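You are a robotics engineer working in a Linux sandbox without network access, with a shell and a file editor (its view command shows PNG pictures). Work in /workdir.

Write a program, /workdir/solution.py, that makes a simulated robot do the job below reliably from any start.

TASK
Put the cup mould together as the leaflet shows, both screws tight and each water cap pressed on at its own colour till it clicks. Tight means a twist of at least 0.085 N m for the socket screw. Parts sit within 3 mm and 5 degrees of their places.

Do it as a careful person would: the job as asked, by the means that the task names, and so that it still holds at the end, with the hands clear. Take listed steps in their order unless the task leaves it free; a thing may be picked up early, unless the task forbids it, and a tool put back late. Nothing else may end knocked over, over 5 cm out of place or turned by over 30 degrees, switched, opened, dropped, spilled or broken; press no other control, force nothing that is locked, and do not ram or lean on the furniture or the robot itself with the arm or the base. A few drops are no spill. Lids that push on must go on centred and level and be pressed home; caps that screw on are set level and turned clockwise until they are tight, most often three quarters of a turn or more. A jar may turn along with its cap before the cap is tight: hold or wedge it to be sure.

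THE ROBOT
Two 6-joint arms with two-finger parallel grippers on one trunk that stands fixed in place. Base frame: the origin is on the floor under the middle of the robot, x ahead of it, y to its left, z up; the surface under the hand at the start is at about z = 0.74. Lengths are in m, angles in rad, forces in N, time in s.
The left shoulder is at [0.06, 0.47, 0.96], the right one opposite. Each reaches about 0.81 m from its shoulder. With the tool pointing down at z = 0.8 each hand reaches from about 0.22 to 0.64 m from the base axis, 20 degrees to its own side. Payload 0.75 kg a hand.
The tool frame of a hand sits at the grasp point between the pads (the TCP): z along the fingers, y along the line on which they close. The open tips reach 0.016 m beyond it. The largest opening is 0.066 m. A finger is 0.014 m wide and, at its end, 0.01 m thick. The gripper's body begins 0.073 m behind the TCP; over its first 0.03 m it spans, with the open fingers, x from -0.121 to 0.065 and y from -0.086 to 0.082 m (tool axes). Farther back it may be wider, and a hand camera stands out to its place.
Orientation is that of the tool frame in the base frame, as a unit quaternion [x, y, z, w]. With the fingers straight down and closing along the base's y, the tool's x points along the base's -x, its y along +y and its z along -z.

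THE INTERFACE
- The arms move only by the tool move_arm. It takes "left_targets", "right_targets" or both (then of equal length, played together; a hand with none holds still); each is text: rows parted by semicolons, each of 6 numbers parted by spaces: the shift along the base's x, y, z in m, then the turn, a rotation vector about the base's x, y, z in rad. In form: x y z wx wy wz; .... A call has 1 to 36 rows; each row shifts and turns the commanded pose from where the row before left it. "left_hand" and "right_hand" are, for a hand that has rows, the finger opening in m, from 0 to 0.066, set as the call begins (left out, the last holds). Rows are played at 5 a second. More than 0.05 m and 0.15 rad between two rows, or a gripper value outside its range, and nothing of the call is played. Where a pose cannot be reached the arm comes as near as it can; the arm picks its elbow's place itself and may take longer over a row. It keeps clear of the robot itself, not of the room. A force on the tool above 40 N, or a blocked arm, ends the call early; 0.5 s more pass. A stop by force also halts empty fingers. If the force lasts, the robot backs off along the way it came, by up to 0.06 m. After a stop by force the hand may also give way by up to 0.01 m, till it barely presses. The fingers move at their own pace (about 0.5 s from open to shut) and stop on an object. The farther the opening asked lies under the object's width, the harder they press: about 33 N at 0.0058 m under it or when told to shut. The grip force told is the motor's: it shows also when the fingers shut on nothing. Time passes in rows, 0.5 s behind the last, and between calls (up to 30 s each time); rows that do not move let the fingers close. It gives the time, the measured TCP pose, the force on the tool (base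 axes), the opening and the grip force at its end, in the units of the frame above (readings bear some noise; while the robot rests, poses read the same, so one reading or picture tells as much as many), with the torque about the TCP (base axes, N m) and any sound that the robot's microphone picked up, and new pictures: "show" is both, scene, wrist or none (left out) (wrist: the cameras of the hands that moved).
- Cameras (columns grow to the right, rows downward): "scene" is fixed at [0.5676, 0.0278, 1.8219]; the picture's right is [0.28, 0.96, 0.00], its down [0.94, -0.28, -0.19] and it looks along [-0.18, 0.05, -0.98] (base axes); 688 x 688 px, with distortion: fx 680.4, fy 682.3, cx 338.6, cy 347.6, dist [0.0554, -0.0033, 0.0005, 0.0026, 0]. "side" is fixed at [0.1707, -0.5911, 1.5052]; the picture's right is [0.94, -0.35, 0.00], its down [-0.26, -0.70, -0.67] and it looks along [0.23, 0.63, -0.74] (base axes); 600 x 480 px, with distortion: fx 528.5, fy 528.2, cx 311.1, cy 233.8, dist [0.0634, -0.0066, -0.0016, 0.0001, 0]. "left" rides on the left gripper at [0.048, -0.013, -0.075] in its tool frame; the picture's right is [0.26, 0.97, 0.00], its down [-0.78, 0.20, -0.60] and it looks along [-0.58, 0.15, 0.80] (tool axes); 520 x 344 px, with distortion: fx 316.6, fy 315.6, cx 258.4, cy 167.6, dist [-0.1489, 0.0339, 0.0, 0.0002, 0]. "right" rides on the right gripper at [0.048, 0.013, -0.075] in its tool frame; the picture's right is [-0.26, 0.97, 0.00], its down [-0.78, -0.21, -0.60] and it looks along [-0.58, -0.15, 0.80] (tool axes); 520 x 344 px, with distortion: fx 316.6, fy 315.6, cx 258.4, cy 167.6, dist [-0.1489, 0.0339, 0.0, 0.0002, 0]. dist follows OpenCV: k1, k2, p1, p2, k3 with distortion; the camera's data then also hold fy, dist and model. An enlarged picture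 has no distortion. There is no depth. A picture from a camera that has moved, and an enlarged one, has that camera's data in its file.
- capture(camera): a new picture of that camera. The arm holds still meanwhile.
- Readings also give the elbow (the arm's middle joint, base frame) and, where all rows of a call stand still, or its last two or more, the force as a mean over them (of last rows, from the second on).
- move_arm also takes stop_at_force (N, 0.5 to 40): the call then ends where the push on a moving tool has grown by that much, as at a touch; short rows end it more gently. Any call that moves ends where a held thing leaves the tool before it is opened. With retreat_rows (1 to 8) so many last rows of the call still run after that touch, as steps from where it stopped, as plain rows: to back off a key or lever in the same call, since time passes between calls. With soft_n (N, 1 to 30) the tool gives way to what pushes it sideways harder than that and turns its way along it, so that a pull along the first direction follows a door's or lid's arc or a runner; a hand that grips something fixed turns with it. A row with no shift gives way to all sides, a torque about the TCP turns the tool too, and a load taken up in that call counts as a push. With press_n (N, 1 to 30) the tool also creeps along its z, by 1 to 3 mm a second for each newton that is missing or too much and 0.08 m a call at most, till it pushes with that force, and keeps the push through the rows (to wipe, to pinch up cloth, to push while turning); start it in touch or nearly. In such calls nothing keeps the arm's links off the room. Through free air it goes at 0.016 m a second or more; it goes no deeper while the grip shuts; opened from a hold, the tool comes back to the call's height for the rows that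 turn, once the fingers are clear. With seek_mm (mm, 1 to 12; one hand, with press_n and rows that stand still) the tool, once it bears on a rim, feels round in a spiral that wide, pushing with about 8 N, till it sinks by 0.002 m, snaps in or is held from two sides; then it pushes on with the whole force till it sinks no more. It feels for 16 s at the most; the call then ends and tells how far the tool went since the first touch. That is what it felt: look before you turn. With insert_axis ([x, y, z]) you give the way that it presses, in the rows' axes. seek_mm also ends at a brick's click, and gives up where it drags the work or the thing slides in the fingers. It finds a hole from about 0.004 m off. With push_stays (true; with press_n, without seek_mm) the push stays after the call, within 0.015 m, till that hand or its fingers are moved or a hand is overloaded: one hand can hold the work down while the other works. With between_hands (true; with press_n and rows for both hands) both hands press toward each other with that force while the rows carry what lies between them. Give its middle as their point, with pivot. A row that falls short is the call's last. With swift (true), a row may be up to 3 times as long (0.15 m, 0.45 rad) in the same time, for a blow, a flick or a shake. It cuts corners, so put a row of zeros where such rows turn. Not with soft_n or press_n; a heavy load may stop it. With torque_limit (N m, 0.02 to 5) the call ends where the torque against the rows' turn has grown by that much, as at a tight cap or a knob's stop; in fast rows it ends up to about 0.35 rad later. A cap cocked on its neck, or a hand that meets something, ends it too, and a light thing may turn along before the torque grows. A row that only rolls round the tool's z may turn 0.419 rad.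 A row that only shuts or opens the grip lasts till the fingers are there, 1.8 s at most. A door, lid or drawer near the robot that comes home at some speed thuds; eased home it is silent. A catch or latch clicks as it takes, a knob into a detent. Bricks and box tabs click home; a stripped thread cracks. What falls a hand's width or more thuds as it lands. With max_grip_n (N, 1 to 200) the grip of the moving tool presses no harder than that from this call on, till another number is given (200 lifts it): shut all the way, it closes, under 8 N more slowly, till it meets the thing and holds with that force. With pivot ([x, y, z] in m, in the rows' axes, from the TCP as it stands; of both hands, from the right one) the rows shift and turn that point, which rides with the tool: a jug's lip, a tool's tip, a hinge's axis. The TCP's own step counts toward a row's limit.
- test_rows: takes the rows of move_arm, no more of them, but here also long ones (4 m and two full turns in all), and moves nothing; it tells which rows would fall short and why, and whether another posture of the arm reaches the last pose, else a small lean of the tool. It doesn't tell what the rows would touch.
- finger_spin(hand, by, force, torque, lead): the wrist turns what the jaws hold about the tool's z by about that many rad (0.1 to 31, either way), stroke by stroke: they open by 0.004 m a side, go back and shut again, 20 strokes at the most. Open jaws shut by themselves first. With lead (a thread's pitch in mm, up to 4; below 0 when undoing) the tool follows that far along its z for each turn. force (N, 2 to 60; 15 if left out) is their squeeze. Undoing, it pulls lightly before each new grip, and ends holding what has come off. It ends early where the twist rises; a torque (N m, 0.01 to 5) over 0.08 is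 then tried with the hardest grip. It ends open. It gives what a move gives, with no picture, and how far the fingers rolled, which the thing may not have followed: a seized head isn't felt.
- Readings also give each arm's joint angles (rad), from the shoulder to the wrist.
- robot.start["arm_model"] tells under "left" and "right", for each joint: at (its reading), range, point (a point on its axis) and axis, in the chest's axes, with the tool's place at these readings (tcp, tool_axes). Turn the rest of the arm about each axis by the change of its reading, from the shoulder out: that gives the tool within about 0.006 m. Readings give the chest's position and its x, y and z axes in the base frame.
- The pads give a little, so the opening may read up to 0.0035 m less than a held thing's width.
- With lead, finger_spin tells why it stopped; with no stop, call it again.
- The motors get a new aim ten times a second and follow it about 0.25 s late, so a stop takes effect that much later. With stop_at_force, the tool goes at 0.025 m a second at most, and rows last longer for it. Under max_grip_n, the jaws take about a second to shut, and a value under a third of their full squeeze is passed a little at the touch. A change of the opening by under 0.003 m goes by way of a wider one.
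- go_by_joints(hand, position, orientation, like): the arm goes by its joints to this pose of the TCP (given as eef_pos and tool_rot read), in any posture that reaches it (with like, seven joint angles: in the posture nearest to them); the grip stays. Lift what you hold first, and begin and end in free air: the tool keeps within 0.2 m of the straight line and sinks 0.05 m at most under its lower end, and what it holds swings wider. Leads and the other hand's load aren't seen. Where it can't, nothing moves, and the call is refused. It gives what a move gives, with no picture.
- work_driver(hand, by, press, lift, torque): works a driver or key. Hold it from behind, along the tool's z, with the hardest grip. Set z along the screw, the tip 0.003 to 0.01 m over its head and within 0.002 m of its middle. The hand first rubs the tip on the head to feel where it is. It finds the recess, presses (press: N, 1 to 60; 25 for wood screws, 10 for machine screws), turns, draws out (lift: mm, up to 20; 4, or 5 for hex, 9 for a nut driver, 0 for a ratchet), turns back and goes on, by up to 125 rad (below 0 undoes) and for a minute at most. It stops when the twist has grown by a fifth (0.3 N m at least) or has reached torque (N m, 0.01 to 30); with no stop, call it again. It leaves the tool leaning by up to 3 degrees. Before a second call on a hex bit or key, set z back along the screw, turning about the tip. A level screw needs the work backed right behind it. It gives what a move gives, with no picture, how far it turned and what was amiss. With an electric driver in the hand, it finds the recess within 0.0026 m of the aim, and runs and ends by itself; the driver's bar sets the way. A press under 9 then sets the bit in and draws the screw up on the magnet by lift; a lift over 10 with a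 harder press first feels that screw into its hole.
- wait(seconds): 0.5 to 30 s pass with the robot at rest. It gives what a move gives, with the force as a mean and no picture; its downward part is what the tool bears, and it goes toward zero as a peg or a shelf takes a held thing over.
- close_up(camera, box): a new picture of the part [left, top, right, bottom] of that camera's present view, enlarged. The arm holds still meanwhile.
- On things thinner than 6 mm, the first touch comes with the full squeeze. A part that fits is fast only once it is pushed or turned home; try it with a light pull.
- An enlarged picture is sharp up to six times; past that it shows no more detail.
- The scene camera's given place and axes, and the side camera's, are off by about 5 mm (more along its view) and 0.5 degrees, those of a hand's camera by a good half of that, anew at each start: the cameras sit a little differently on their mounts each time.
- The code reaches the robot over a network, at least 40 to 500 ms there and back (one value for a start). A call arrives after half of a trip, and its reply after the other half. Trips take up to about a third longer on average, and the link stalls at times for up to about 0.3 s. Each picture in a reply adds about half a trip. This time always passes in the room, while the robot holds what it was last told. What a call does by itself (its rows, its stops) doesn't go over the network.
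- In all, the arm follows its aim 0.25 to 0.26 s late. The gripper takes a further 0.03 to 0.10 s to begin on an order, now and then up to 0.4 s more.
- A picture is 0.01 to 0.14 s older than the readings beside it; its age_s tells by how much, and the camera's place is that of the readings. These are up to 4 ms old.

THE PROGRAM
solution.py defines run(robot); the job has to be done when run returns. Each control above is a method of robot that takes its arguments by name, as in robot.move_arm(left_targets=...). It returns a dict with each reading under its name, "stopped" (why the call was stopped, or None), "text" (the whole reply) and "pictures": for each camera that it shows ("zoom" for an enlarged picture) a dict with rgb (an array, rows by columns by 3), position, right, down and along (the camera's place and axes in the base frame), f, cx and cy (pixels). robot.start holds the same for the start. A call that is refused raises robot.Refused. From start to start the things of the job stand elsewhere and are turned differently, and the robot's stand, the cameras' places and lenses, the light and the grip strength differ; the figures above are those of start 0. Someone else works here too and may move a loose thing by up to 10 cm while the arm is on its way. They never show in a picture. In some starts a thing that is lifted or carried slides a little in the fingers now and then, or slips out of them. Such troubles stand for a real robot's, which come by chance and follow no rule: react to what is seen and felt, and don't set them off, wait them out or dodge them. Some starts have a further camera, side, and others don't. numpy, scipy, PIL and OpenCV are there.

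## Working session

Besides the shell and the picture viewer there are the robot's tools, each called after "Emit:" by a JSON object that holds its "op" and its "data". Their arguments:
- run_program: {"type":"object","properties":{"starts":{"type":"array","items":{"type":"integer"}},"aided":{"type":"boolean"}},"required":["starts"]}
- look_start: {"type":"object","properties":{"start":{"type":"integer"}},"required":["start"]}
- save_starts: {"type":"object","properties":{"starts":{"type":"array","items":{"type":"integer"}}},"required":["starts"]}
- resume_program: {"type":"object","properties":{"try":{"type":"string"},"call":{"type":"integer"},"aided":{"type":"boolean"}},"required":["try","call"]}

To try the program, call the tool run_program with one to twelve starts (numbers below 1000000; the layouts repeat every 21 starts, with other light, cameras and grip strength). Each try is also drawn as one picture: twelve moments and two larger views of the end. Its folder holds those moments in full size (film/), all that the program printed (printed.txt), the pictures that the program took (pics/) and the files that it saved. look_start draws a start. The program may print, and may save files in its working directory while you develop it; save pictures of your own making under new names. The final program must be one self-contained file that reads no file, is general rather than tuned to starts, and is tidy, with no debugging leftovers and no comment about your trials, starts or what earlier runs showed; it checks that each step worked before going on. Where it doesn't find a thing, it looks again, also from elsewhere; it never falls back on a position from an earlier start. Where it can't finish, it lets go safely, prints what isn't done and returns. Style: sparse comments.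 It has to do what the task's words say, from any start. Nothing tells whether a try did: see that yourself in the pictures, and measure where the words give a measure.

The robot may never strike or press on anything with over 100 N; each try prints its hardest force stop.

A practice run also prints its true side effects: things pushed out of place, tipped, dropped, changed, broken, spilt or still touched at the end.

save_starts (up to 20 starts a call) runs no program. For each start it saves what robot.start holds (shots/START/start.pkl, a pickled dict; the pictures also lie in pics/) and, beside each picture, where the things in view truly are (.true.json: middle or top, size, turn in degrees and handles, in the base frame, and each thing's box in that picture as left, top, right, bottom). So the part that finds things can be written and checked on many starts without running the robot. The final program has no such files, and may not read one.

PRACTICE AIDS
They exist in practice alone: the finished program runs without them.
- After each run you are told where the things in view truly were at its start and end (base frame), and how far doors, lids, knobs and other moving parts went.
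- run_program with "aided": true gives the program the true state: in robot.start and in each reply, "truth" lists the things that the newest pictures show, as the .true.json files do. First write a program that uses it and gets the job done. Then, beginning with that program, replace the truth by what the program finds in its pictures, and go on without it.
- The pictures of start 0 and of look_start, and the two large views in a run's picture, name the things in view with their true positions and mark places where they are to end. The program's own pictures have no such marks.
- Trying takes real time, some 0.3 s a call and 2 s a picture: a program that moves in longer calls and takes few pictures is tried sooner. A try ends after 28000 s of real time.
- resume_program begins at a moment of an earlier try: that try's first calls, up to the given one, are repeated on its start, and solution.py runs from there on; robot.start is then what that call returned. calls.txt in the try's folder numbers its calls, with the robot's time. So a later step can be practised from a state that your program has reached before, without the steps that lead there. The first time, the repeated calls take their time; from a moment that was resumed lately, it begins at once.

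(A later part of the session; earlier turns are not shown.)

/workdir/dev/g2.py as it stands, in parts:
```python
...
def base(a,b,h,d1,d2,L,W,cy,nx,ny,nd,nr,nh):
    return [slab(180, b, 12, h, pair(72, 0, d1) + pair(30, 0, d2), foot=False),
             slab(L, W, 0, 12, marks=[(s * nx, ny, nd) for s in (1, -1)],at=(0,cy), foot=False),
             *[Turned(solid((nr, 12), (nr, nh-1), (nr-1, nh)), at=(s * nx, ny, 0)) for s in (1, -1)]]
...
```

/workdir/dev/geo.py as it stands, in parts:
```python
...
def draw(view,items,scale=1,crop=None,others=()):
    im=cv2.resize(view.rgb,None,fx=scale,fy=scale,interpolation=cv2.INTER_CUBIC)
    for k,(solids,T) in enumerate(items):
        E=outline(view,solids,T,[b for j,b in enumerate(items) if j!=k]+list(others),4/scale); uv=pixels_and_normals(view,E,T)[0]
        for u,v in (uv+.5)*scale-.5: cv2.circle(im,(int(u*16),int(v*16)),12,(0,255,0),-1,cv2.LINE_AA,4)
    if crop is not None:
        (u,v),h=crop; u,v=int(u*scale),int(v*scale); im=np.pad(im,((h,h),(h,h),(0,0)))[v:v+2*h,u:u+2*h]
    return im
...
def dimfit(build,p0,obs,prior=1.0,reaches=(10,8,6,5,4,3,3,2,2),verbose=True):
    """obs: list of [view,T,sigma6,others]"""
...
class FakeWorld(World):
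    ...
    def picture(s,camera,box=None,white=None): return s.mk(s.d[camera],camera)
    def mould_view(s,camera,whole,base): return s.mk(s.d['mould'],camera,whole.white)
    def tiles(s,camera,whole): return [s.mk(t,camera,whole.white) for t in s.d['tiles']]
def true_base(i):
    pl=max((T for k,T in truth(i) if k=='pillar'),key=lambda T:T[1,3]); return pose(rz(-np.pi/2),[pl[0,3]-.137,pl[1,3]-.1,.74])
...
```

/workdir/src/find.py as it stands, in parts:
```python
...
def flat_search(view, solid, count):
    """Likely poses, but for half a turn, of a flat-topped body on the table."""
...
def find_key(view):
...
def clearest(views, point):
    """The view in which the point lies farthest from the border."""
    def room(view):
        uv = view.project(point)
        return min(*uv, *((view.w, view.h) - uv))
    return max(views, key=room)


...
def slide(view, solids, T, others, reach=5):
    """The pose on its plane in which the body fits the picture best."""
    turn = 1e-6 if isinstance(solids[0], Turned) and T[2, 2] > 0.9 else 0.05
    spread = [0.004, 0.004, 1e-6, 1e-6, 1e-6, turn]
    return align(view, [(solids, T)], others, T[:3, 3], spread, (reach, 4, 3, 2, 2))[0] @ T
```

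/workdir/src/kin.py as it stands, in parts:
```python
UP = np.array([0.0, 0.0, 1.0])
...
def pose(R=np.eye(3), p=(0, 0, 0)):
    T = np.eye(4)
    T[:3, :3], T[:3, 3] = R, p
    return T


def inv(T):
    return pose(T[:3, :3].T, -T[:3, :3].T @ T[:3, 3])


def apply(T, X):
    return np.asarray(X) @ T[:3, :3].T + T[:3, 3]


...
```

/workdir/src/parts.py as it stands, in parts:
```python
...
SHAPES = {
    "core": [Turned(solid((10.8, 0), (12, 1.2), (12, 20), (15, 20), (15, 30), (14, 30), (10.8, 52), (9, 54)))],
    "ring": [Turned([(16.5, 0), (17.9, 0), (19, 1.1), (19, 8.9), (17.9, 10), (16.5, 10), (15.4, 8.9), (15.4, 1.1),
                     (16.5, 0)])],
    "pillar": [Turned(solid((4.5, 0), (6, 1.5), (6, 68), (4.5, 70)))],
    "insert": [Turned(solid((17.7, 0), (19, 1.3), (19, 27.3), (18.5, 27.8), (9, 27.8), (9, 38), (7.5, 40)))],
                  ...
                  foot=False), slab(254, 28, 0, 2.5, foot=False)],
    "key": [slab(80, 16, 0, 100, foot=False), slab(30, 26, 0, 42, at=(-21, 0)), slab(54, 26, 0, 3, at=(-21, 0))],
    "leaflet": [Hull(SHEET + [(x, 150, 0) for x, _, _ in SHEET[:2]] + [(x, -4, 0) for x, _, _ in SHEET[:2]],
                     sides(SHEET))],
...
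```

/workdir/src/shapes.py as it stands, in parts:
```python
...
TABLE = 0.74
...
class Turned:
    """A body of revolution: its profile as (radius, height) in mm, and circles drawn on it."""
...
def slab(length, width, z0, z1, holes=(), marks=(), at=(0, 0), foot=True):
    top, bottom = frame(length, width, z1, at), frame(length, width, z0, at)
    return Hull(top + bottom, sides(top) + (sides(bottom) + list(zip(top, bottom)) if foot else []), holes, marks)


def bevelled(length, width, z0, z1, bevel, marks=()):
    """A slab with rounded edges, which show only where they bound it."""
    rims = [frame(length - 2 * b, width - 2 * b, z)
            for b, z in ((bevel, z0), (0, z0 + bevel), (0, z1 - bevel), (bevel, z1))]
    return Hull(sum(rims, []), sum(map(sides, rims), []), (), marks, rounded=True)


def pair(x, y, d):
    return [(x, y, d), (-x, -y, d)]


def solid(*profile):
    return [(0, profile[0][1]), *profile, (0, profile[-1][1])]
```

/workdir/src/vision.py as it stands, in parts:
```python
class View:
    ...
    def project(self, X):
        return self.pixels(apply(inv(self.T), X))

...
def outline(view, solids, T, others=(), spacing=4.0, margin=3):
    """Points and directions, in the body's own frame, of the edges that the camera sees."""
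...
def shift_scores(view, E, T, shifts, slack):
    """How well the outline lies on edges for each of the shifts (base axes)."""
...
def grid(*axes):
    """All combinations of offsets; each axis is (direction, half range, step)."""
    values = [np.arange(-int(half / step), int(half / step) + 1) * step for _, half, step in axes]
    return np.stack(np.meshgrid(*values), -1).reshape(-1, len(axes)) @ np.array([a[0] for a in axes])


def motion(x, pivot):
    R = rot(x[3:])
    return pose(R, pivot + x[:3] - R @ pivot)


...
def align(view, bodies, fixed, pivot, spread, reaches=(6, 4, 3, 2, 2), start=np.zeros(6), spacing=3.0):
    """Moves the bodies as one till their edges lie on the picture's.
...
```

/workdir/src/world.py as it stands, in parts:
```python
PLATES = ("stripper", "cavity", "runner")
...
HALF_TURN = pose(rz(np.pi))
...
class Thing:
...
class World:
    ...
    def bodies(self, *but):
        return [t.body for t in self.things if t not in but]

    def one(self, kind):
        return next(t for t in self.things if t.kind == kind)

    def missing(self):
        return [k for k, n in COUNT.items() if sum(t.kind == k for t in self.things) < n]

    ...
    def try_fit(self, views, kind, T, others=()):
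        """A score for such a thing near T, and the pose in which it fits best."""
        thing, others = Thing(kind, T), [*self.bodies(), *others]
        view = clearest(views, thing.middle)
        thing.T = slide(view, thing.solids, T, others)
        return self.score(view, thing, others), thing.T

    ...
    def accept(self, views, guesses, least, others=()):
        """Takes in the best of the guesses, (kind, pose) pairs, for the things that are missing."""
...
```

```bash
cd /workdir && cat src/world.py dev/geo.py dev/h11.py
```

```text
PLATES = ("stripper", "cavity", "runner")
COUNT = {"stripper": 1, "cavity": 1, "runner": 1, "pillar": 2, "collar": 1, "ring": 2, "insert": 2, "core": 2,
         "red cap": 1, "blue cap": 1, "bush": 1, "screw": 2}
HALF_TURN = pose(rz(np.pi))


class Trouble(Exception):
    """A step did not work."""


class Thing:
    def __init__(self, kind, T):
        self.kind, self.T, self.solids = kind, T, SHAPES[kind]
        self.loose = kind in COUNT

    @property
    def body(self):
        return self.solids, self.T

    @property
    def middle(self):
        return apply(self.T, (self.solids[0].lo + self.solids[0].hi) / 2)


def gap(P, bodies):
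    """How far each of the points lies from the nearest body, up to 0.05."""
    out = np.full(P.shape[:-1], 0.05)
    for solids, T in bodies:
        local = apply(inv(T), P)
        for s in solids:
            near = ((local > s.lo - 0.05) & (local < s.hi + 0.05)).all(-1)
            if near.any():
                out[near] = np.minimum(out[near], s.gap(local[near]))
    return out


def colour_fits(kind, warm, red):
    if kind == "red cap":
        return red > 0.2 and red > 0.72 * warm
    if kind == "blue cap":
        return warm < -0.12
    if kind == "stripper":
        return warm < -0.04
    if kind in ("core", "collar"):
        return warm > 0.1 and red < 0.72 * warm
    return -0.08 < warm < (0.45 if kind == "ring" else 0.2)


class World:
    """What stands where. Its frame is the base frame, but for the scene camera's error along the table."""

    def __init__(self, robot):
        self.robot = robot
        self.things = []
        self.corrections = {}

    def bodies(self, *but):
        return [t.body for t in self.things if t not in but]

    def one(self, kind):
        return next(t for t in self.things if t.kind == kind)

    def missing(self):
        return [k for k, n in COUNT.items() if sum(t.kind == k for t in self.things) < n]

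    def picture(self, camera, box=None, white=None):
        if box is None:
            view = View(self.robot.capture(camera=camera)["pictures"][camera])
        else:
            view = View(self.robot.close_up(camera=camera, box=[int(b) for b in box])["pictures"]["zoom"])
        view.T = self.corrections.get(camera, np.eye(4)) @ view.T
        view.white = table_colour(view) if white is None else white
        return view

    def enlarge(self, camera, whole, uv, size):
        size = min(int(size), whole.w)
        extent = np.array([size, size * whole.h // whole.w])
        corner = np.clip(uv - extent / 2, 0, (whole.w, whole.h) - extent).astype(int)
        return self.picture(camera, [*corner, *(corner + extent)], whole.white)

    def mould_view(self, camera, whole, base):
        points = np.vstack([apply(base @ pose(p=(0, y, z)), SHAPES["base"][1].skin) for y, z in ((0, 0.06), (0.09, 0))])
        uv = whole.project(points)
        size = (np.ptp(uv, axis=0) * (1, whole.w / whole.h)).max()
        return self.enlarge(camera, whole, (uv.min(0) + uv.max(0)) / 2, size + 16)

    def tiles(self, camera, whole):
        """Enlarged pictures that cover the table."""
        uv = plan_view(whole, 0.02, 0.02)[0][2:-2, 3:-3].reshape(-1, 2)
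        uv = uv[whole.within(uv)]
        size = int(whole.w * 0.00062 / pixel_size(whole, self.one("base").middle))
        extent = np.array([size, size * whole.h // whole.w])
        counts = np.maximum(np.ceil((np.ptp(uv, axis=0) - 30) / (extent - 30)), 1).astype(int)
        us, vs = (np.linspace(a, b, n) for a, b, n in zip(uv.min(0) + extent / 2, uv.max(0) - extent / 2, counts))
        return [self.enlarge(camera, whole, np.array([u, v]), size) for u in us for v in vs
                if (np.abs(uv - (u, v)) < extent / 2 - 15).all(1).sum() > 6]

    def find_fixtures(self, camera):
        whole = self.picture(camera)
        for guess in flat_search(whole, SHAPES["base"][0], 3):
            view = self.mould_view(camera, whole, guess)
            fits = [(*align(view, [(SHAPES["base"], T)], [], T[:3, 3], [0.01] * 5 + [0.03], (10, 8, 6, 4, 3, 2, 2))[:2], T)
                    for T in (guess, guess @ HALF_TURN)]
            D, share, T = max(fits, key=lambda f: f[1])
            if share > 0.55:
                break
        else:
            raise Trouble("the mould's base is not in sight")
        seen, eye = D @ T, view.T[:3, 3]
        place = eye + (seen[:3, 3] - eye) * (TABLE - eye[2]) / (seen[2, 3] - eye[2])
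        base = pose(rz(np.arctan2(seen[1, 0], seen[0, 0])), place)
        self.corrections[camera] = base @ inv(seen)
        for v in (whole, view):
            v.T = self.corrections[camera] @ v.T
        warm = tint(view, view.project(apply(base, [[(s * (NIPPLE[0] + 10) * MM, NIPPLE[1] * MM, 0.012) for s in (1, -1)]])))[0]
        self.red_side = 1 if warm[0, 0] > warm[0, 1] else -1
        self.things = [Thing("base", base), Thing("leaflet", find_leaflet(whole, base))]
        tiles = self.tiles(camera, whole)
        for kind, guesses in (("rack", flat_search(whole, SHAPES["rack"][0], 2)), ("key", [find_key(whole)])):
            fits = [self.try_fit(tiles, kind, T @ turn) for T in guesses for turn in (np.eye(4), HALF_TURN)]
            self.things.append(Thing(kind, max(fits, key=lambda f: f[0])[1]))
        return whole, tiles

    def try_fit(self, views, kind, T, others=()):
        """A score for such a thing near T, and the pose in which it fits best."""
        thing, others = Thing(kind, T), [*self.bodies(), *others]
        view = clearest(views, thing.middle)
        thing.T = slide(view, thing.solids, T, others)
        return self.score(view, thing, others), thing.T

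    def score(self, view, thing, others):
        score, sight, colour = match(view, thing.solids, thing.T, others)
        if thing.loose and not colour_fits(thing.kind, *colour):
            return 0.0
        return score * min(1.0, 0.5 + sight)

    def has_room(self, kind, T):
        if kind == "pillar" and np.linalg.norm(self.rack_holes() - T[:3, 3], axis=1).min() < 0.003:
            return all(np.linalg.norm(t.T[:3, 3] - T[:3, 3]) > 0.01 for t in self.things if t.kind == kind)
        return gap(apply(T, SHAPES[kind][0].skin), self.bodies()).min() > -0.0025

    def rack_holes(self):
        rack = self.one("rack")
        return apply(rack.T, [(x, y, 0.004) for x, y, d in rack.solids[0].holes if d > 0.012])

    def accept(self, views, guesses, least, others=()):
        """Takes in the best of the guesses, (kind, pose) pairs, for the things that are missing."""
        fits = [(*self.try_fit(views, kind, T, others), kind) for kind, T in guesses]
        for score, T, kind in sorted(fits, key=lambda f: -f[0]):
            if score > least and kind in self.missing() and self.has_room(kind, T):
                thing = Thing(kind, T)
                if self.score(clearest(views, thing.middle), thing, [*self.bodies(), *others]) > least:
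                    self.things.append(thing)

    def strange_spots(self, views, others):
        """Places on the table near which a picture shows edges that no known thing explains."""
        spots = np.array([(x, y, TABLE) for x in np.arange(*AREA[:, 0], 0.04) for y in np.arange(*AREA[:, 1], 0.04)])
        strange = {}
        for view in views:
            known = np.zeros((view.h, view.w), np.uint8)
            for solids, T in [*self.bodies(), *others]:
                for s in solids:
                    P = apply(inv(view.T) @ T, s.skin)
                    uv = view.pixels(P[(P[:, 2] > 0.01) & (np.hypot(P[:, 0], P[:, 1]) < 1.4 * P[:, 2])])
                    if len(uv) > 2:
                        cv2.fillConvexPoly(known, cv2.convexHull(uv.astype(np.int32)), 1)
            edges = (view.ridges(2).max(0) > 0.45) & (cv2.dilate(known, np.ones((9, 9))) == 0)
            strange[view] = cv2.distanceTransform((~edges).astype(np.uint8), cv2.DIST_L2, 3)
        for spot in spots:
            view = clearest(views, spot + 0.01 * UP)
            uv, reach = view.project(spot + 0.01 * UP), 0.036 / pixel_size(view, spot)
            if view.within(uv, -reach / 2) and view.sample(uv[None, None], strange[view])[0, 0] < reach:
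                yield spot

    def guesses(self, views, kind, poses, count):
        found = [cell_search(clearest(views, T[:3, 3] + 0.015 * UP), SHAPES[kind], T, 0.02) for T in poses]
        out = []
        for score, T in sorted(found, key=lambda f: -f[0]):
            if score > 0.4 and len(out) < count and self.has_room(kind, T):
                if all(np.abs(T - U).max() > 0.004 for _, U in out):
                    out.append((kind, T))
        return out

    def find_parts(self, whole, views, others=(), least=0.55):
        """Looks for the parts that are missing, standing on the table, in the rack or on the mould's base."""
        plates = [k for k in self.missing() if k in PLATES]
        self.accept(views, [(k, T) for k in plates for T in flat_search(whole, SHAPES[k][0], 4)], least, others)
        if "pillar" in self.missing():
            self.accept(views, [("pillar", pose(p=p)) for p in self.rack_holes()], least, others)
        ledge = apply(self.one("base").T, grid((X, 0.12, 0.04), (Y, 0.04, 0.04)) + 0.012 * UP)
        for on_table in (True, False):
            kinds = [k for k in self.missing() if k not in PLATES]
            spots = list(self.strange_spots(views, others)) if on_table and kinds else ledge
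            for group in ([k for k in kinds if k != "screw"], [k for k in kinds if k == "screw"]):
                poses = [pose(p=p) for p in spots]
                self.accept(views, [g for k in group for g in self.guesses(views, k, poses, 6)], least, others)
import pickle,sys
exec(''.join(open(f).read() for f in ('dev/head.py','src/kin.py','src/shapes.py','src/parts.py','src/vision.py','src/find.py','src/world.py')))
np.set_printoptions(precision=4,suppress=True,linewidth=160)
def fitgen(view,solids,T,basis,others=(),reaches=(12,8,5,3,2,2,2)):
    for reach in reaches:
        E=outline(view,solids,T,others,3); uv,n=pixels_and_normals(view,E,T); d,w=nearest_edges(view,uv,n,reach)
        def mv(x): return pose(rot(x[3:])@T[:3,:3],T[:3,3]+x[:3])
        J=np.stack([((pixels_and_normals(view,E,mv(np.eye(6)[b]*1e-5))[0]-uv)*n).sum(1)/1e-5 for b in basis],1)
        x=np.zeros(len(basis))
        for it in range(5):
            ww=w/(1+((d-J@x)/(reach/4))**2); x=np.linalg.lstsq(J*np.sqrt(ww)[:,None],d*np.sqrt(ww),rcond=None)[0]
        X=np.zeros(6); X[list(basis)]=x; T=mv(X)
    return T
def coarse(view,solids,T,R=60,others=()):
    E=outline(view,solids,T,others,4); uv,n=pixels_and_normals(view,E,T)
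    gx=cv2.Sobel(view.img,-1,1,0)/8; gy=cv2.Sobel(view.img,-1,0,1)/8
    S=np.zeros((2*R+1,2*R+1)); maps={}
    for (u,v),m in zip(uv.round().astype(int),n):
        b=int(round(np.arctan2(m[1],m[0])/np.pi*8))%8
        if b not in maps:
            c,s=np.cos(b*np.pi/8),np.sin(b*np.pi/8); r=np.maximum(np.linalg.norm(gx*c+gy*s,axis=2)-np.linalg.norm(gx*s-gy*c,axis=2),0)
            maps[b]=np.pad(cv2.GaussianBlur(r/(r+6),(0,0),1.5),R)
        S+=maps[b][v:v+2*R+1,u:u+2*R+1]
    j,i=np.unravel_index(S.argmax(),S.shape)
    return np.array([i-R,j-R])
def shift_plane(view,T,duv):
    p=T[:3,3]; J=np.stack([(view.project(p+e*1e-4)-view.project(p))/1e-4 for e in np.eye(3)[:2]],1)
    return pose(T[:3,:3],p+np.r_[np.linalg.solve(J,duv),0])
def draw(view,items,scale=1,crop=None,others=()):
    im=cv2.resize(view.rgb,None,fx=scale,fy=scale,interpolation=cv2.INTER_CUBIC)
    for k,(solids,T) in enumerate(items):
        E=outline(view,solids,T,[b for j,b in enumerate(items) if j!=k]+list(others),4/scale); uv=pixels_and_normals(view,E,T)[0]
        for u,v in (uv+.5)*scale-.5: cv2.circle(im,(int(u*16),int(v*16)),12,(0,255,0),-1,cv2.LINE_AA,4)
    if crop is not None:
        (u,v),h=crop; u,v=int(u*scale),int(v*scale); im=np.pad(im,((h,h),(h,h),(0,0)))[v:v+2*h,u:u+2*h]
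    return im
NAME={'copper core':'core','brass stripper ring':'ring','guide pillar':'pillar','steel cavity insert':'insert','socket screw':'screw','sprue bush':'bush','wide locating ring':'collar','blue water cap':'blue cap','blue stripper plate':'stripper','thick cavity plate':'cavity','black runner plate':'runner'}
def dimfit(build,p0,obs,prior=1.0,reaches=(10,8,6,5,4,3,3,2,2),verbose=True):
    """obs: list of [view,T,sigma6,others]"""
    names=list(p0); x=np.array([p0[k] for k in names],float); x0=x.copy(); T0=[o[1].copy() for o in obs]
    acc=[np.zeros(6) for o in obs]
    for reach in reaches:
        rows=[];res=[];ws=[]
        for k,o in enumerate(obs):
            view,T,sig=o[:3]; others=o[3] if len(o)>3 else []
            own=apply(inv(T),view.T[:3,3]); S=build(**dict(zip(names,x)))
            steps=[3*np.linalg.norm(own-(s.lo+s.hi)/2)/view.f[0] for s in S]
            def allc(x): return np.vstack([c for s,st in zip(build(**dict(zip(names,x))),steps) for c in s.curves(own,st)])
            E=allc(x); X=apply(T,E[:,:3]); seen=view.within(view.project(X))&~hidden(X,view.T[:3,3],[(S,T),*others])
            E=E[seen]; uv,n=pixels_and_normals(view,E,T); d,w=nearest_edges(view,uv,n,reach)
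            J=np.zeros((len(E),len(x)+6*len(obs)))
            for i in range(len(x)):
                for eps in (1e-4,-1e-4):
                    xx=x.copy(); xx[i]+=eps; E2=allc(xx)
                    if len(E2)==len(seen): break
                J[:,i]=((pixels_and_normals(view,E2[seen],T)[0]-uv)*n).sum(1)/eps
            for b in range(6):
                e=np.eye(6)[b]*1e-6
                J[:,len(x)+6*k+b]=((pixels_and_normals(view,E,pose(rot(e[3:])@T[:3,:3],T[:3,3]+e[:3]))[0]-uv)*n).sum(1)/1e-6
            rows.append(J);res.append(d);ws.append(w)
        J=np.vstack(rows);d=np.concatenate(res);w=np.concatenate(ws)
        sig=np.r_[np.ones(len(x))*prior,np.concatenate([o[2] for o in obs])]; off=np.r_[x-x0,np.concatenate(acc)]
        u=np.zeros(J.shape[1])
        for it in range(6):
            ww=w/(1+((d-J@u)/(reach/4))**2)
            H=(J*ww[:,None]).T@J+np.diag(1/sig**2); u=np.linalg.solve(H,J.T@(ww*d)-off/sig**2)
        x=x+u[:len(x)]
        for k,o in enumerate(obs):
            e=u[len(x)+6*k:][:6]; acc[k]+=e; o[1]=pose(rot(e[3:])@o[1][:3,:3],o[1][:3,3]+e[:3])
    sd=np.sqrt(np.diag(np.linalg.inv(H)))
    if verbose: print(' '.join(f'{k}={v:.2f}({s:.2f})' for k,v,s in zip(names,x,sd)),'rms',np.sqrt((ww*(d-J@u)**2).sum()/ww.sum()).round(2))
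    return dict(zip(names,x))
SIG=np.array([.02,.02,.006,.01,.01,.05])
def toolT(r,side): return pose(Rotation.from_quat(r[side+'_tool_rot']).as_matrix(),r[side+'_eef_pos'])
import json,glob
def truth(i):
    seen={}
    for f in glob.glob(f'shots/{i%21}/pics/*.true.json'):
        for x in json.load(open(f))['things']: seen[(x['name'],tuple(x['centre']))]=x
    return [(NAME[x['name']],pose(rz(np.radians(x['yaw'])),[*x['centre'][:2],x['foot_top_z'][0]])) for x in seen.values()]
class FakeWorld(World):
    def __init__(s,d): World.__init__(s,None); s.d=d
    def mk(s,p,camera,white=None):
        v=View(p); v.T=s.corrections.get(camera,np.eye(4))@v.T; v.white=table_colour(v) if white is None else white; return v
    def picture(s,camera,box=None,white=None): return s.mk(s.d[camera],camera)
    def mould_view(s,camera,whole,base): return s.mk(s.d['mould'],camera,whole.white)
    def tiles(s,camera,whole): return [s.mk(t,camera,whole.white) for t in s.d['tiles']]
def true_base(i):
    pl=max((T for k,T in truth(i) if k=='pillar'),key=lambda T:T[1,3]); return pose(rz(-np.pi/2),[pl[0,3]-.137,pl[1,3]-.1,.74])
def compare(w,i):
    D=true_base(i)@inv(w.one('base').T); txt=[]
    for k,T in truth(i):
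        c=[np.linalg.norm((D@t.T-T)[:3,3])*1e3 for t in w.things if t.kind==k]
        if not c or min(c)>1.5: txt.append(f'{k}:{min(c+[999]):.1f}')
    return txt
exec(open('dev/geo.py').read())
import time
ims=[]
for i in (21,23,26,29,31,33):
    t0=time.time(); d=pickle.load(open(f'runs/008_start{i}/d.pkl','rb')); w=FakeWorld(d)
    whole,tiles=w.find_fixtures('scene'); t1=time.time(); w.find_parts(whole,tiles)
    print(i,w.missing(),compare(w,i),w.red_side,[((inv(w.one('base').T)@w.one(k).T)[:2,[0,3]].T.round(3).tolist()) for k in('rack','key')],round(t1-t0),round(time.time()-t1))
    pickle.dump([(t.kind,t.T) for t in w.things],open(f'my/w{i}.pkl','wb'))
    t=clearest(tiles,w.one('key').middle); ims.append(draw(t,w.bodies(),2,(t.project(w.one('key').middle),220)))
cv2.imwrite('my/z.png',np.vstack([np.hstack(ims[i:i+3]) for i in(0,3)])[...,::-1])
```

View /workdir/start0/pics/000_scene.png

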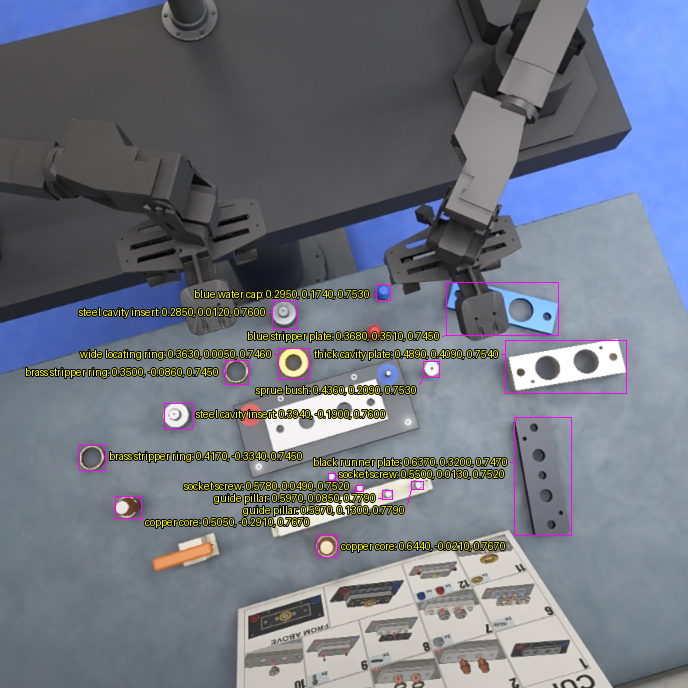

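View /workdir/my/z.png

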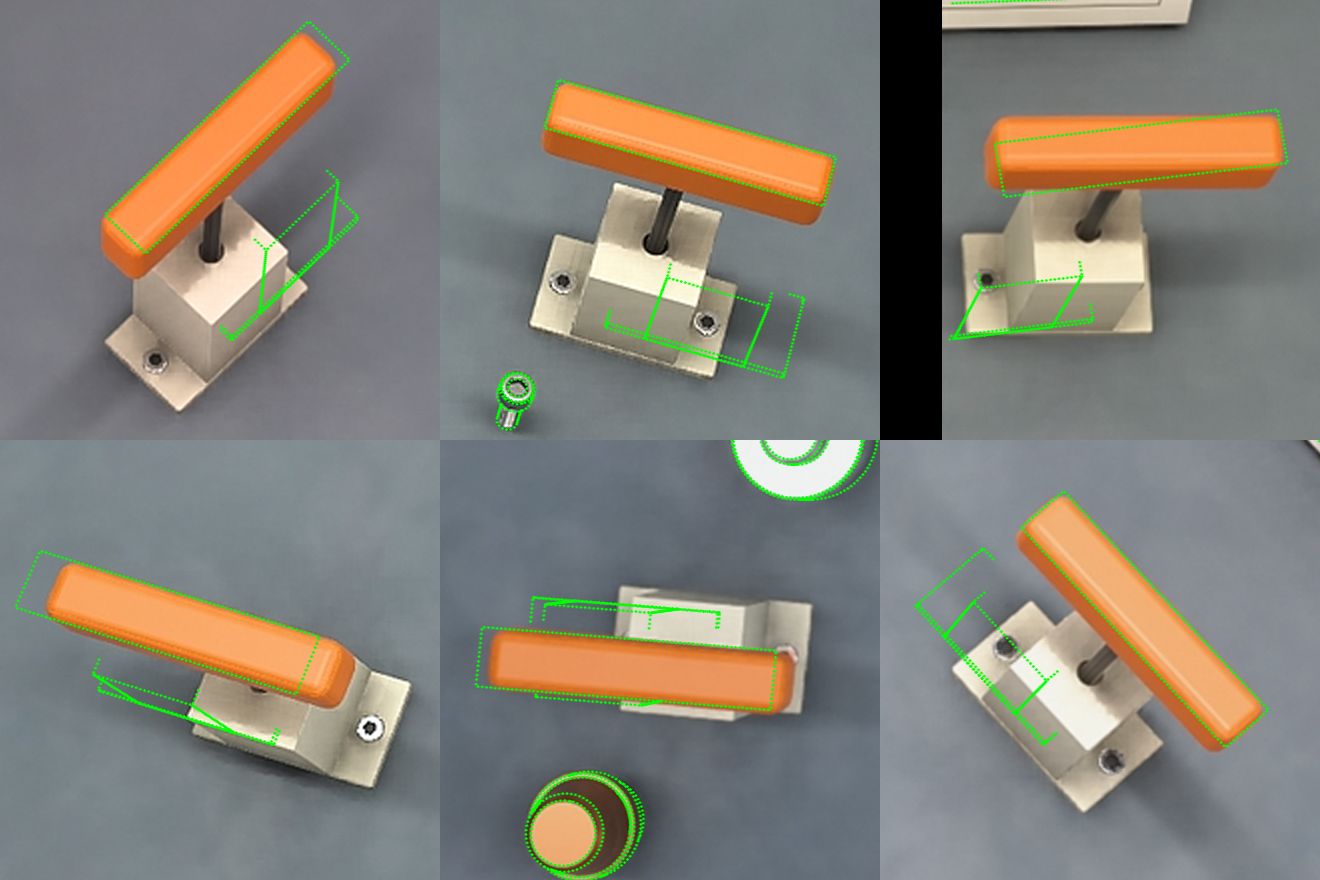

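```bash
cd /workdir && cat src/exp_common2.py && sed -n '/^class XArm/,$p' solution.py | tail -80 && cat dev/h3.py && ls runs/008_start21/pics | head -60
```

```text
import pickle
np.set_printoptions(precision=4,suppress=True,linewidth=160)
def proj(p,X):
    d=np.array(X)-p['position']; x=d@p['right']/(d@p['along']); y=d@p['down']/(d@p['along'])
    k=p['dist']; r2=x*x+y*y; s=1+k[0]*r2+k[1]*r2*r2
    return p['f']*x*s+p['cx'],p['fy']*y*s+p['cy']
def rows(R): return ";".join(" ".join(f"{v:.6f}" for v in r) for r in R)
class XArm:
    def __init__(s,robot,side):
        s.r=robot; s.side=side; s.last=robot.start; s.cmd=s.T()
    def T(s): return pose(Rotation.from_quat(s.last[s.side+'_tool_rot']).as_matrix(),s.last[s.side+'_eef_pos'])
    def q(s): return np.delete(s.last[s.side+'_joint angles'],2)*JOINT_SIGN[s.side]
    def path(s,Ts,hand=None,**k):
        R=[]
        for T in Ts:
            R.append(np.r_[T[:3,3]-s.cmd[:3,3],rotvec(T[:3,:3]@s.cmd[:3,:3].T)]); s.cmd=T
        k[s.side+'_targets']=rows(R)
        if hand is not None: k[s.side+'_hand']=hand
        s.last=s.r.move_arm(**k)
        if s.last['stopped']: print('STOP',s.last['stopped'])
        return s.last
    def line(s,T,step=0.04,A=None):
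        A=s.cmd if A is None else A
        d=T[:3,3]-A[:3,3]; w=rotvec(T[:3,:3]@A[:3,:3].T)
        n=int(max(1,np.ceil(np.linalg.norm(d)/step),np.ceil(np.linalg.norm(w)/0.13)))
        return [pose(rot(w*t)@A[:3,:3],A[:3,3]+d*t) for t in np.arange(1,n+1)/n]
    def go(s,T,step=0.04,tail=0,**k): return s.path(s.line(T,step)+[T]*tail,**k)
    def err(s): T=s.T(); return np.r_[(T[:3,3]-s.cmd[:3,3])*1000,np.degrees(rotvec(T[:3,:3]@s.cmd[:3,:3].T))].round(2)
    def qerr(s): return ((ik(s.side,s.T())-ik(s.side,s.cmd))*1000).round(1)
    def force(s): return np.array(s.last[s.side+'_contact_force'])
    def tau(s): return (jacobian(s.side,s.q()).T@np.r_[s.force(),s.last[s.side+'_wrist_torque']]).round(2)
def head(side,p): d=np.array(p)-SHOULDER[side]; return np.arctan2(d[1],d[0])
rad=np.radians
class XArm:
    def __init__(s,robot,side):
        s.r=robot; s.side=side; s.last=robot.start; s.cmd=s.T()
    def T(s): return pose(Rotation.from_quat(s.last[s.side+'_tool_rot']).as_matrix(),s.last[s.side+'_eef_pos'])
    def q(s): return np.delete(s.last[s.side+'_joint angles'],2)*JOINT_SIGN[s.side]
    def path(s,Ts,hand=None,**k):
        R=[]
        for T in Ts:
            R.append(np.r_[T[:3,3]-s.cmd[:3,3],rotvec(T[:3,:3]@s.cmd[:3,:3].T)]); s.cmd=T
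        k[s.side+'_targets']=rows(R)
        if hand is not None: k[s.side+'_hand']=hand
        s.last=s.r.move_arm(**k)
        if s.last['stopped']: print('STOP',s.last['stopped'])
        return s.last
    def line(s,T,step=0.04,A=None):
        A=s.cmd if A is None else A
        d=T[:3,3]-A[:3,3]; w=rotvec(T[:3,:3]@A[:3,:3].T)
        n=int(max(1,np.ceil(np.linalg.norm(d)/step),np.ceil(np.linalg.norm(w)/0.13)))
        return [pose(rot(w*t)@A[:3,:3],A[:3,3]+d*t) for t in np.arange(1,n+1)/n]
    def go(s,T,step=0.04,tail=0,**k): return s.path(s.line(T,step)+[T]*tail,**k)
    def err(s): T=s.T(); return np.r_[(T[:3,3]-s.cmd[:3,3])*1000,np.degrees(rotvec(T[:3,:3]@s.cmd[:3,:3].T))].round(2)
    def qerr(s): return ((ik(s.side,s.T())-ik(s.side,s.cmd))*1000).round(1)
    def force(s): return np.array(s.last[s.side+'_contact_force'])
    def tau(s): return (jacobian(s.side,s.q()).T@np.r_[s.force(),s.last[s.side+'_wrist_torque']]).round(2)
def head(side,p): d=np.array(p)-SHOULDER[side]; return np.arctan2(d[1],d[0])
rad=np.radians
import time
def run(robot):
    t0=time.time(); out={'start':robot.start,'tiles':[],'views':[]}
    arms={s:XArm(robot,s) for s in('left','right')}
    tr=[t for t in robot.start['truth'] if t['name']=='guide pillar']
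    pl=max((t['centre'] for t in tr),key=lambda c:c[1]); M=np.array([pl[0]-0.137,pl[1]-0.097,0.772])
    def park(s):
        sg=1 if s=='left' else -1
        return pose(tool_rot(sg*0.9),[0.2,sg*0.66,1.0])
    def joint_go(a,T):
        q0,q1=ik(a.side,a.cmd),ik(a.side,T); n=2
        while True:
            Ts=[fk(a.side,q0+(q1-q0)*k/n) for k in range(n+1)]
            if all(np.linalg.norm((A-B)[:3,3])<.048 and np.linalg.norm(rotvec(A[:3,:3]@B[:3,:3].T))<.145 for A,B in zip(Ts,Ts[1:])): break
            n+=1
        return a.path(Ts[1:]+[T])
    for s,a in arms.items(): joint_go(a,park(s))
    print('parked',time.time()-t0)
    for cam in('scene','side'):
        if cam in robot.start['pictures']: out[cam]=robot.capture(camera=cam)['pictures'][cam]
    p=out['scene']; h,w=p['rgb'].shape[:2]
    pts=np.array([proj(p,[x,y,z]) for x in np.arange(.22,.77,.02) for y in np.arange(-.56,.62,.02) for z in(.74,.8)])
    pts=pts[(pts>0).all(1)&(pts<(w,h)).all(1)]
    size=int(688*0.00058*p['f']/np.linalg.norm(np.array(p['position'])-M))
    lo,hi=pts.min(0),pts.max(0); n=np.ceil((hi-lo-20)/(size-20)).astype(int)
    for u in np.linspace(lo[0],hi[0]-size,n[0]):
        for v in np.linspace(lo[1],hi[1]-size,n[1]):
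            if (((pts>(u+10,v+10))&(pts<(u+size-10,v+size-10))).all(1)).sum()>10:
                out['tiles'].append(robot.close_up(camera='scene',box=[int(u),int(v),int(u)+size,int(v)+size])['pictures']['zoom'])
    u,v=proj(p,M); size=int(size*0.8)
    out['mould']=robot.close_up(camera='scene',box=[int(u-size/2),int(v-size/2),int(u-size/2)+size,int(v-size/2)+size])['pictures']['zoom']
    print('tiles',len(out['tiles']),time.time()-t0)
    for s,a in arms.items():
        sg=1 if s=='left' else -1
        for target,dh,lean,dist in (([.45,sg*.3,.75],0,0,.28),(M,0,0,.26),(M,.6,.1,.2),(M,-.6,.1,.2),(M+[0,sg*.04,0],.3*sg,.45,.19),(M+[.05,sg*.06,0],0,.3,.18),([.42,sg*.33,.75],-.4*sg,.1,.22)):
            R=tool_rot(head(s,target)+dh,lean); cam=np.array([.048,-sg*.013,-.075]); d=np.array([-.47,sg*.12,.875])
            T=pose(R,np.array(target)-R@(cam+d*dist))
            if stretch(s,T)>.595: print('far',s,stretch(s,T)); continue
            if abs(ik(s,T)[4])<.2: print('sing'); continue
            joint_go(a,T); r=robot.capture(camera=s); out['views'].append((s,a.cmd,{**a.last,'pictures':r['pictures']}))
        joint_go(a,park(s))
    print('done',time.time()-t0,list(r.keys()))
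    out['M']=M
    pickle.dump(out,open('d.pkl','wb'))
exec(open('dev/geo.py').read())
import time
OBS=[]
for i in (21,23,26,29,31,33):
    d=pickle.load(open(f'runs/008_start{i}/d.pkl','rb')); v=View(d['scene'])
    T=flat_search(v,SHAPES['base'][0],1)[0][1]; z=View(d['mould'])
    D,sh,C=align(z,[(SHAPES['base'],T)],[],T[:3,3],[.01,.01,.01,.01,.01,.03],(10,8,6,4,3,2,2)); print(i,sh,(D@T)[:3,3])
    OBS.append(('scene',i,z,D@T,[]))
    B=pose(rz(-np.pi/2),d['M']+[0,.002,-.032]); mounts={}
    for side,cmd,r in d['views']:
        v=View(r['pictures'][side]); Tr=toolT(r,side); v.T=inv(Tr)@v.T
        F=fingers(0.0661); E=outline(v,F,np.eye(4)); G=grid(*[(e,.010,.001) for e in np.eye(3)]); sc=shift_scores(v,E,np.eye(4),G,3)
        D,sh,C=align(v,[(F,np.eye(4))],[],v.T[:3,3],[.003]*3+[.005]*3,start=np.r_[G[sc.argmax()],0,0,0]); mount=inv(D)@v.T
        txt=f'{side} mount {(D[:3,3]*1e3).round(1)} {sh:.2f}'
        v.T=Tr@mount
        fx=[(fingers(0.0661,1.5),Tr)]; bodies=[(SHAPES['base'],B)]
        E=scene_outline(v,bodies,fx,5); eye=v.T[:3,3]; best=(0,)
        if len(E)<100: print(txt); continue
        for a in np.radians(np.arange(-6,7,2)):
            M=motion(np.r_[0,0,0,v.T[:3,2]*a],eye)
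            G=grid((v.T[:3,0],.036,.002),(v.T[:3,1],.036,.002),(v.T[:3,2],.015,.005)); sc=shift_scores(v,E,M,G,5)
            if sc.max()>best[0]: best=(sc.max(),np.r_[G[sc.argmax()],v.T[:3,2]*a])
        D,sh,C=align(v,bodies,fx,eye,[.02]*3+[.1]*3,(12,10,8,6,4,3,2,2),best[1])
        Tt=inv(D)@Tr
        print(txt,len(E),round(best[0],2),round(sh,2),((Tt-Tr)[:3,3]*1000).round(1),np.degrees(rotvec(Tt[:3,:3]@Tr[:3,:3].T)).round(2))
        v.cache={}
        if sh>.55: OBS.append((side,i,v,D@B,fx))
pickle.dump(OBS,open("my/obs.pkl","wb"))
000_left.json
000_left.png
000_right.json
000_right.png
000_scene.json
000_scene.png
000_side.json
000_side.png
004_scene.json
004_scene.png
005_side.json
005_side.png
006_zoom.json
006_zoom.png
007_zoom.json
007_zoom.png
008_zoom.json
008_zoom.png
009_zoom.json
009_zoom.png
010_zoom.json
010_zoom.png
011_zoom.json
011_zoom.png
012_zoom.json
012_zoom.png
013_zoom.json
013_zoom.png
014_zoom.json
014_zoom.png
015_zoom.json
015_zoom.png
016_zoom.json
016_zoom.png
017_zoom.json
017_zoom.png
018_zoom.json
018_zoom.png
019_zoom.json
019_zoom.png
020_zoom.json
020_zoom.png
021_zoom.json
021_zoom.png
024_left.json
024_left.png
026_left.json
026_left.png
028_left.json
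028_left.png
031_left.json
031_left.png
033_left.json
033_left.png
035_left.json
035_left.png
038_left.json
038_left.png
042_right.json
042_right.png
```

```bash
cd /workdir && cat > dev/k1.py <<'EOF'
exec(open('dev/geo.py').read())
obs=[];ims=[]
def build(fl=54,fw=30,fh=3,hl=30,hw=30,hh=45,L=76,W=15,z0=104,z1=120,b=3,bx=21):
    return [bevelled(L,W,z0,z1,b),slab(hl,hw,fh,hh,foot=True),slab(fl,fw,0,fh,marks=[(bx,0,7),(-bx,0,7)],foot=False)]
for i in (21,23,26,29,31,33):
    d=pickle.load(open(f'runs/008_start{i}/d.pkl','rb')); w=FakeWorld(d)
    whole=w.picture('scene'); g=flat_search(whole,SHAPES['base'][0],1)[0]; view=w.mould_view('scene',whole,g)
    fits=[(*align(view,[(SHAPES['base'],T)],[],T[:3,3],[0.01]*5+[0.03],(10,8,6,4,3,2,2))[:2],T) for T in (g,g@HALF_TURN)]
    D,sh,T=max(fits,key=lambda f:f[1]); seen=D@T
    R=seen@pose(p=(0,.137,0)); B=[(SHAPES['base'],seen),(SHAPES['rack'],R)]
    D,sh,_=align(view,B,[],seen[:3,3],[0.01]*5+[0.03],(10,8,6,4,3,2,2)); seen=D@seen
    w.corrections['scene']=true_base(i)@inv(seen); whole=w.picture('scene'); tiles=w.tiles('scene',whole)
    K=true_base(i)@pose(p=(.237,.137,0)); t=clearest(tiles,apply(K,[0,0,.06]))
    S=build(); E=outline(t,S[1:],K,[(S[:1],K)]); G=grid((X,.03,.001),(Y,.03,.001)); sc=shift_scores(t,E,K,G,3); K=pose(p=G[sc.argmax()])@K
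    print(i,sh,(inv(true_base(i))@K)[:3,3],sc.max())
    obs.append([t,K,np.array([.003,.003,1e-5,1e-5,1e-5,.03])])
p0=dict(fl=54,fw=30,fh=3,hl=30,hw=30,hh=45,L=76,W=15,z0=104,z1=120,b=3,bx=21)
p=dimfit(build,p0,obs,prior=5,reaches=(16,14,12,10,8,6,5,4,3,3,2,2))
for (t,K,_),i in zip(obs,(21,23,26,29,31,33)):
    print((inv(true_base(i))@K)[:2,[0,3]].T.round(4).tolist())
    ims.append(draw(t,[(build(**p),K)],2,(t.project(apply(K,[0,0,.06])),220)))
cv2.imwrite('my/z.png',np.vstack([np.hstack(ims[i:i+3]) for i in(0,3)])[...,::-1])
EOF
time python3 dev/k1.py
```

```text
21 0.9627136198860694 [0.24  0.134 0.   ] 0.51299393
23 0.9653179190751445 [0.24  0.135 0.   ] 0.58670723
26 0.9509143407122232 [0.24  0.134 0.   ] 0.5261064
29 0.9790495656617272 [0.24  0.135 0.   ] 0.63955927
31 0.9676360225140713 [0.24  0.134 0.   ] 0.56014097
33 0.9544757033248081 [0.24  0.135 0.   ] 0.50009984
fl=55.72(0.14) fw=31.85(0.13) fh=3.63(1.92) hl=31.65(0.10) hw=31.83(0.10) hh=45.25(1.85) L=79.03(0.23) W=15.19(0.13) z0=103.26(3.37) z1=115.61(3.37) b=6.65(2.89) bx=21.41(0.16) rms 0.27
[[1.0, 0.0005], [0.2399, 0.1347]]
[[1.0, 0.0007], [0.2401, 0.1349]]
[[1.0, -0.0009], [0.2398, 0.1347]]
[[1.0, 0.0013], [0.2398, 0.135]]
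[[1.0, -0.0031], [0.2399, 0.1348]]
[[1.0, 0.0009], [0.2399, 0.1347]]
real	0m17.506s
user	0m16.661s
sys	0m2.312s
```

View /workdir/my/z.png

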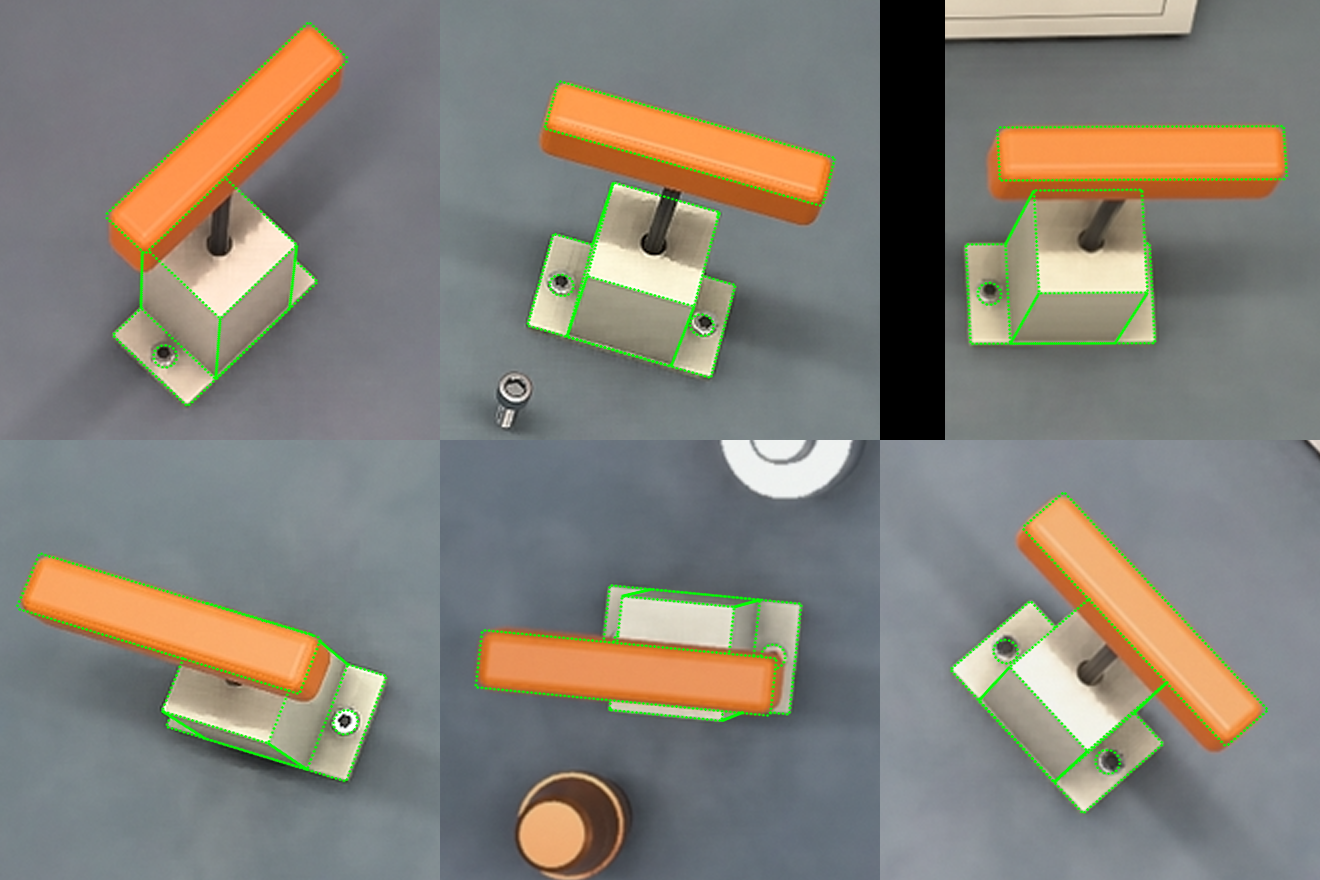

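```bash
cd /workdir && python3 - <<'EOF'
import re
s=open('src/parts.py').read()
s=s.replace('''    "key": [slab(80, 16, 0, 100, foot=False), slab(30, 26, 0, 42, at=(-21, 0)), slab(54, 26, 0, 3, at=(-21, 0))],
''','''    "key": [bevelled(80, 16, 98, 116, 2), slab(32, 32, 3, 45), slab(56, 32, 0, 3, marks=pair(21.4, 0, 7), foot=False),
            Turned(solid((2.7, 45), (2.7, 98)))],
''')
open('src/parts.py','w').write(s)
s=open('src/world.py').read()
s=s.replace('''        for kind, guesses in (("rack", flat_search(whole, SHAPES["rack"][0], 2)), ("key", [find_key(whole)])):
            fits = [self.try_fit(tiles, kind, T @ turn) for T in guesses for turn in (np.eye(4), HALF_TURN)]
            self.things.append(Thing(kind, max(fits, key=lambda f: f[0])[1]))
        return whole, tiles
''','''        for kind, guesses in (("rack", flat_search(whole, SHAPES["rack"][0], 2)), ("key", [find_key(whole)])):
            fits = [self.try_fit(tiles, kind, T @ turn) for T in guesses for turn in (np.eye(4), HALF_TURN)]
            self.things.append(Thing(kind, max(fits, key=lambda f: f[0])[1]))
        self.find_plates(whole, tiles)
        self.level(camera, [whole, *tiles])
        return whole, tiles

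    def level(self, camera, views):
        """Tilts the camera till the big flat things, whose size tells their distance, all stand on the table."""
        flat = [t for t in self.things if t.kind in (*PLATES, "rack")]
        centre = self.one("base").T[:3, 3]
        rows, heights = [np.eye(2) * 0.1], [0, 0]
        for thing in flat:
            view, at = clearest(views[1:], thing.middle), thing.T[:3, 3]
            D, share, C = align(view, [thing.body], self.bodies(thing), at, [0.005] * 3 + [0.005] * 3)
            weight = 0.001 / np.sqrt(C[2, 2] + 0.0007 ** 2) * (share > 0.6)
            rows.append(weight * np.cross(at - centre, UP)[:2])
            heights.append(-weight * (apply(D, at)[2] - TABLE))
        tilt = np.linalg.lstsq(np.vstack(rows), heights, rcond=None)[0]
        D = motion(np.r_[0, 0, 0, tilt, 0], centre + 0.02 * UP)
        self.corrections[camera] = D @ self.corrections[camera]
        for view in views:
            view.T = D @ view.T
        for thing in [*flat, self.one("key")]:
            thing.T = slide(clearest(views[1:], thing.middle), thing.solids, thing.T, self.bodies(thing), 8)
''')
s=s.replace('''    def find_parts(self, whole, views, others=(), least=0.55):
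        """Looks for the parts that are missing, standing on the table, in the rack or on the mould's base."""
        plates = [k for k in self.missing() if k in PLATES]
        self.accept(views, [(k, T) for k in plates for T in flat_search(whole, SHAPES[k][0], 4)], least, others)
''','''    def find_plates(self, whole, views, others=(), least=0.55):
        plates = [k for k in self.missing() if k in PLATES]
        self.accept(views, [(k, T) for k in plates for T in flat_search(whole, SHAPES[k][0], 4)], least, others)

    def find_parts(self, whole, views, others=(), least=0.55):
        """Looks for the parts that are missing, standing on the table, in the rack or on the mould's base."""
        self.find_plates(whole, views, others, least)
''')
open('src/world.py','w').write(s)
EOF
sed -i 's/if not c or min(c)>1.5/if not c or min(c)>1.2/' dev/geo.py; time python3 dev/h11.py
```

```text
21 [] ['core:301.3', 'ring:1.6', 'screw:45.7'] 1 [[[1.0, -0.002], [0.0, 0.137]], [[1.0, 0.012], [0.239, 0.134]]] 14 23
23 [] ['stripper:1.6', 'cavity:1.8', 'core:2.6', 'ring:1.8', 'collar:2.0', 'screw:1.7'] 1 [[[1.0, -0.005], [0.0, 0.136]], [[1.0, -0.007], [0.24, 0.133]]] 12 20
26 [] ['runner:1.2', 'insert:2.0'] 1 [[[1.0, -0.002], [-0.0, 0.137]], [[1.0, 0.006], [0.239, 0.134]]] 11 16
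29 [] ['insert:1.3', 'screw:63.0'] 1 [[[1.0, 0.001], [-0.0, 0.137]], [[-1.0, -0.002], [0.239, 0.135]]] 11 17
31 [] ['pillar:44.5', 'core:1.6', 'ring:1.3', 'insert:2.1', 'core:7.7', 'ring:2.3', 'insert:2.8', 'bush:3.0', 'collar:2.2', 'screw:176.8'] 1 [[[1.0, 0.001], [0.0, 0.138]], [[-0.999, -0.047], [0.242, 0.137]]] 11 13
33 [] ['stripper:1.7', 'cavity:1.4', 'core:1.4', 'bush:1.4', 'screw:1.6'] 1 [[[1.0, -0.004], [0.0, 0.136]], [[1.0, 0.001], [0.24, 0.133]]] 10 18
real	2m55.681s
user	2m50.088s
sys	0m6.489s
```

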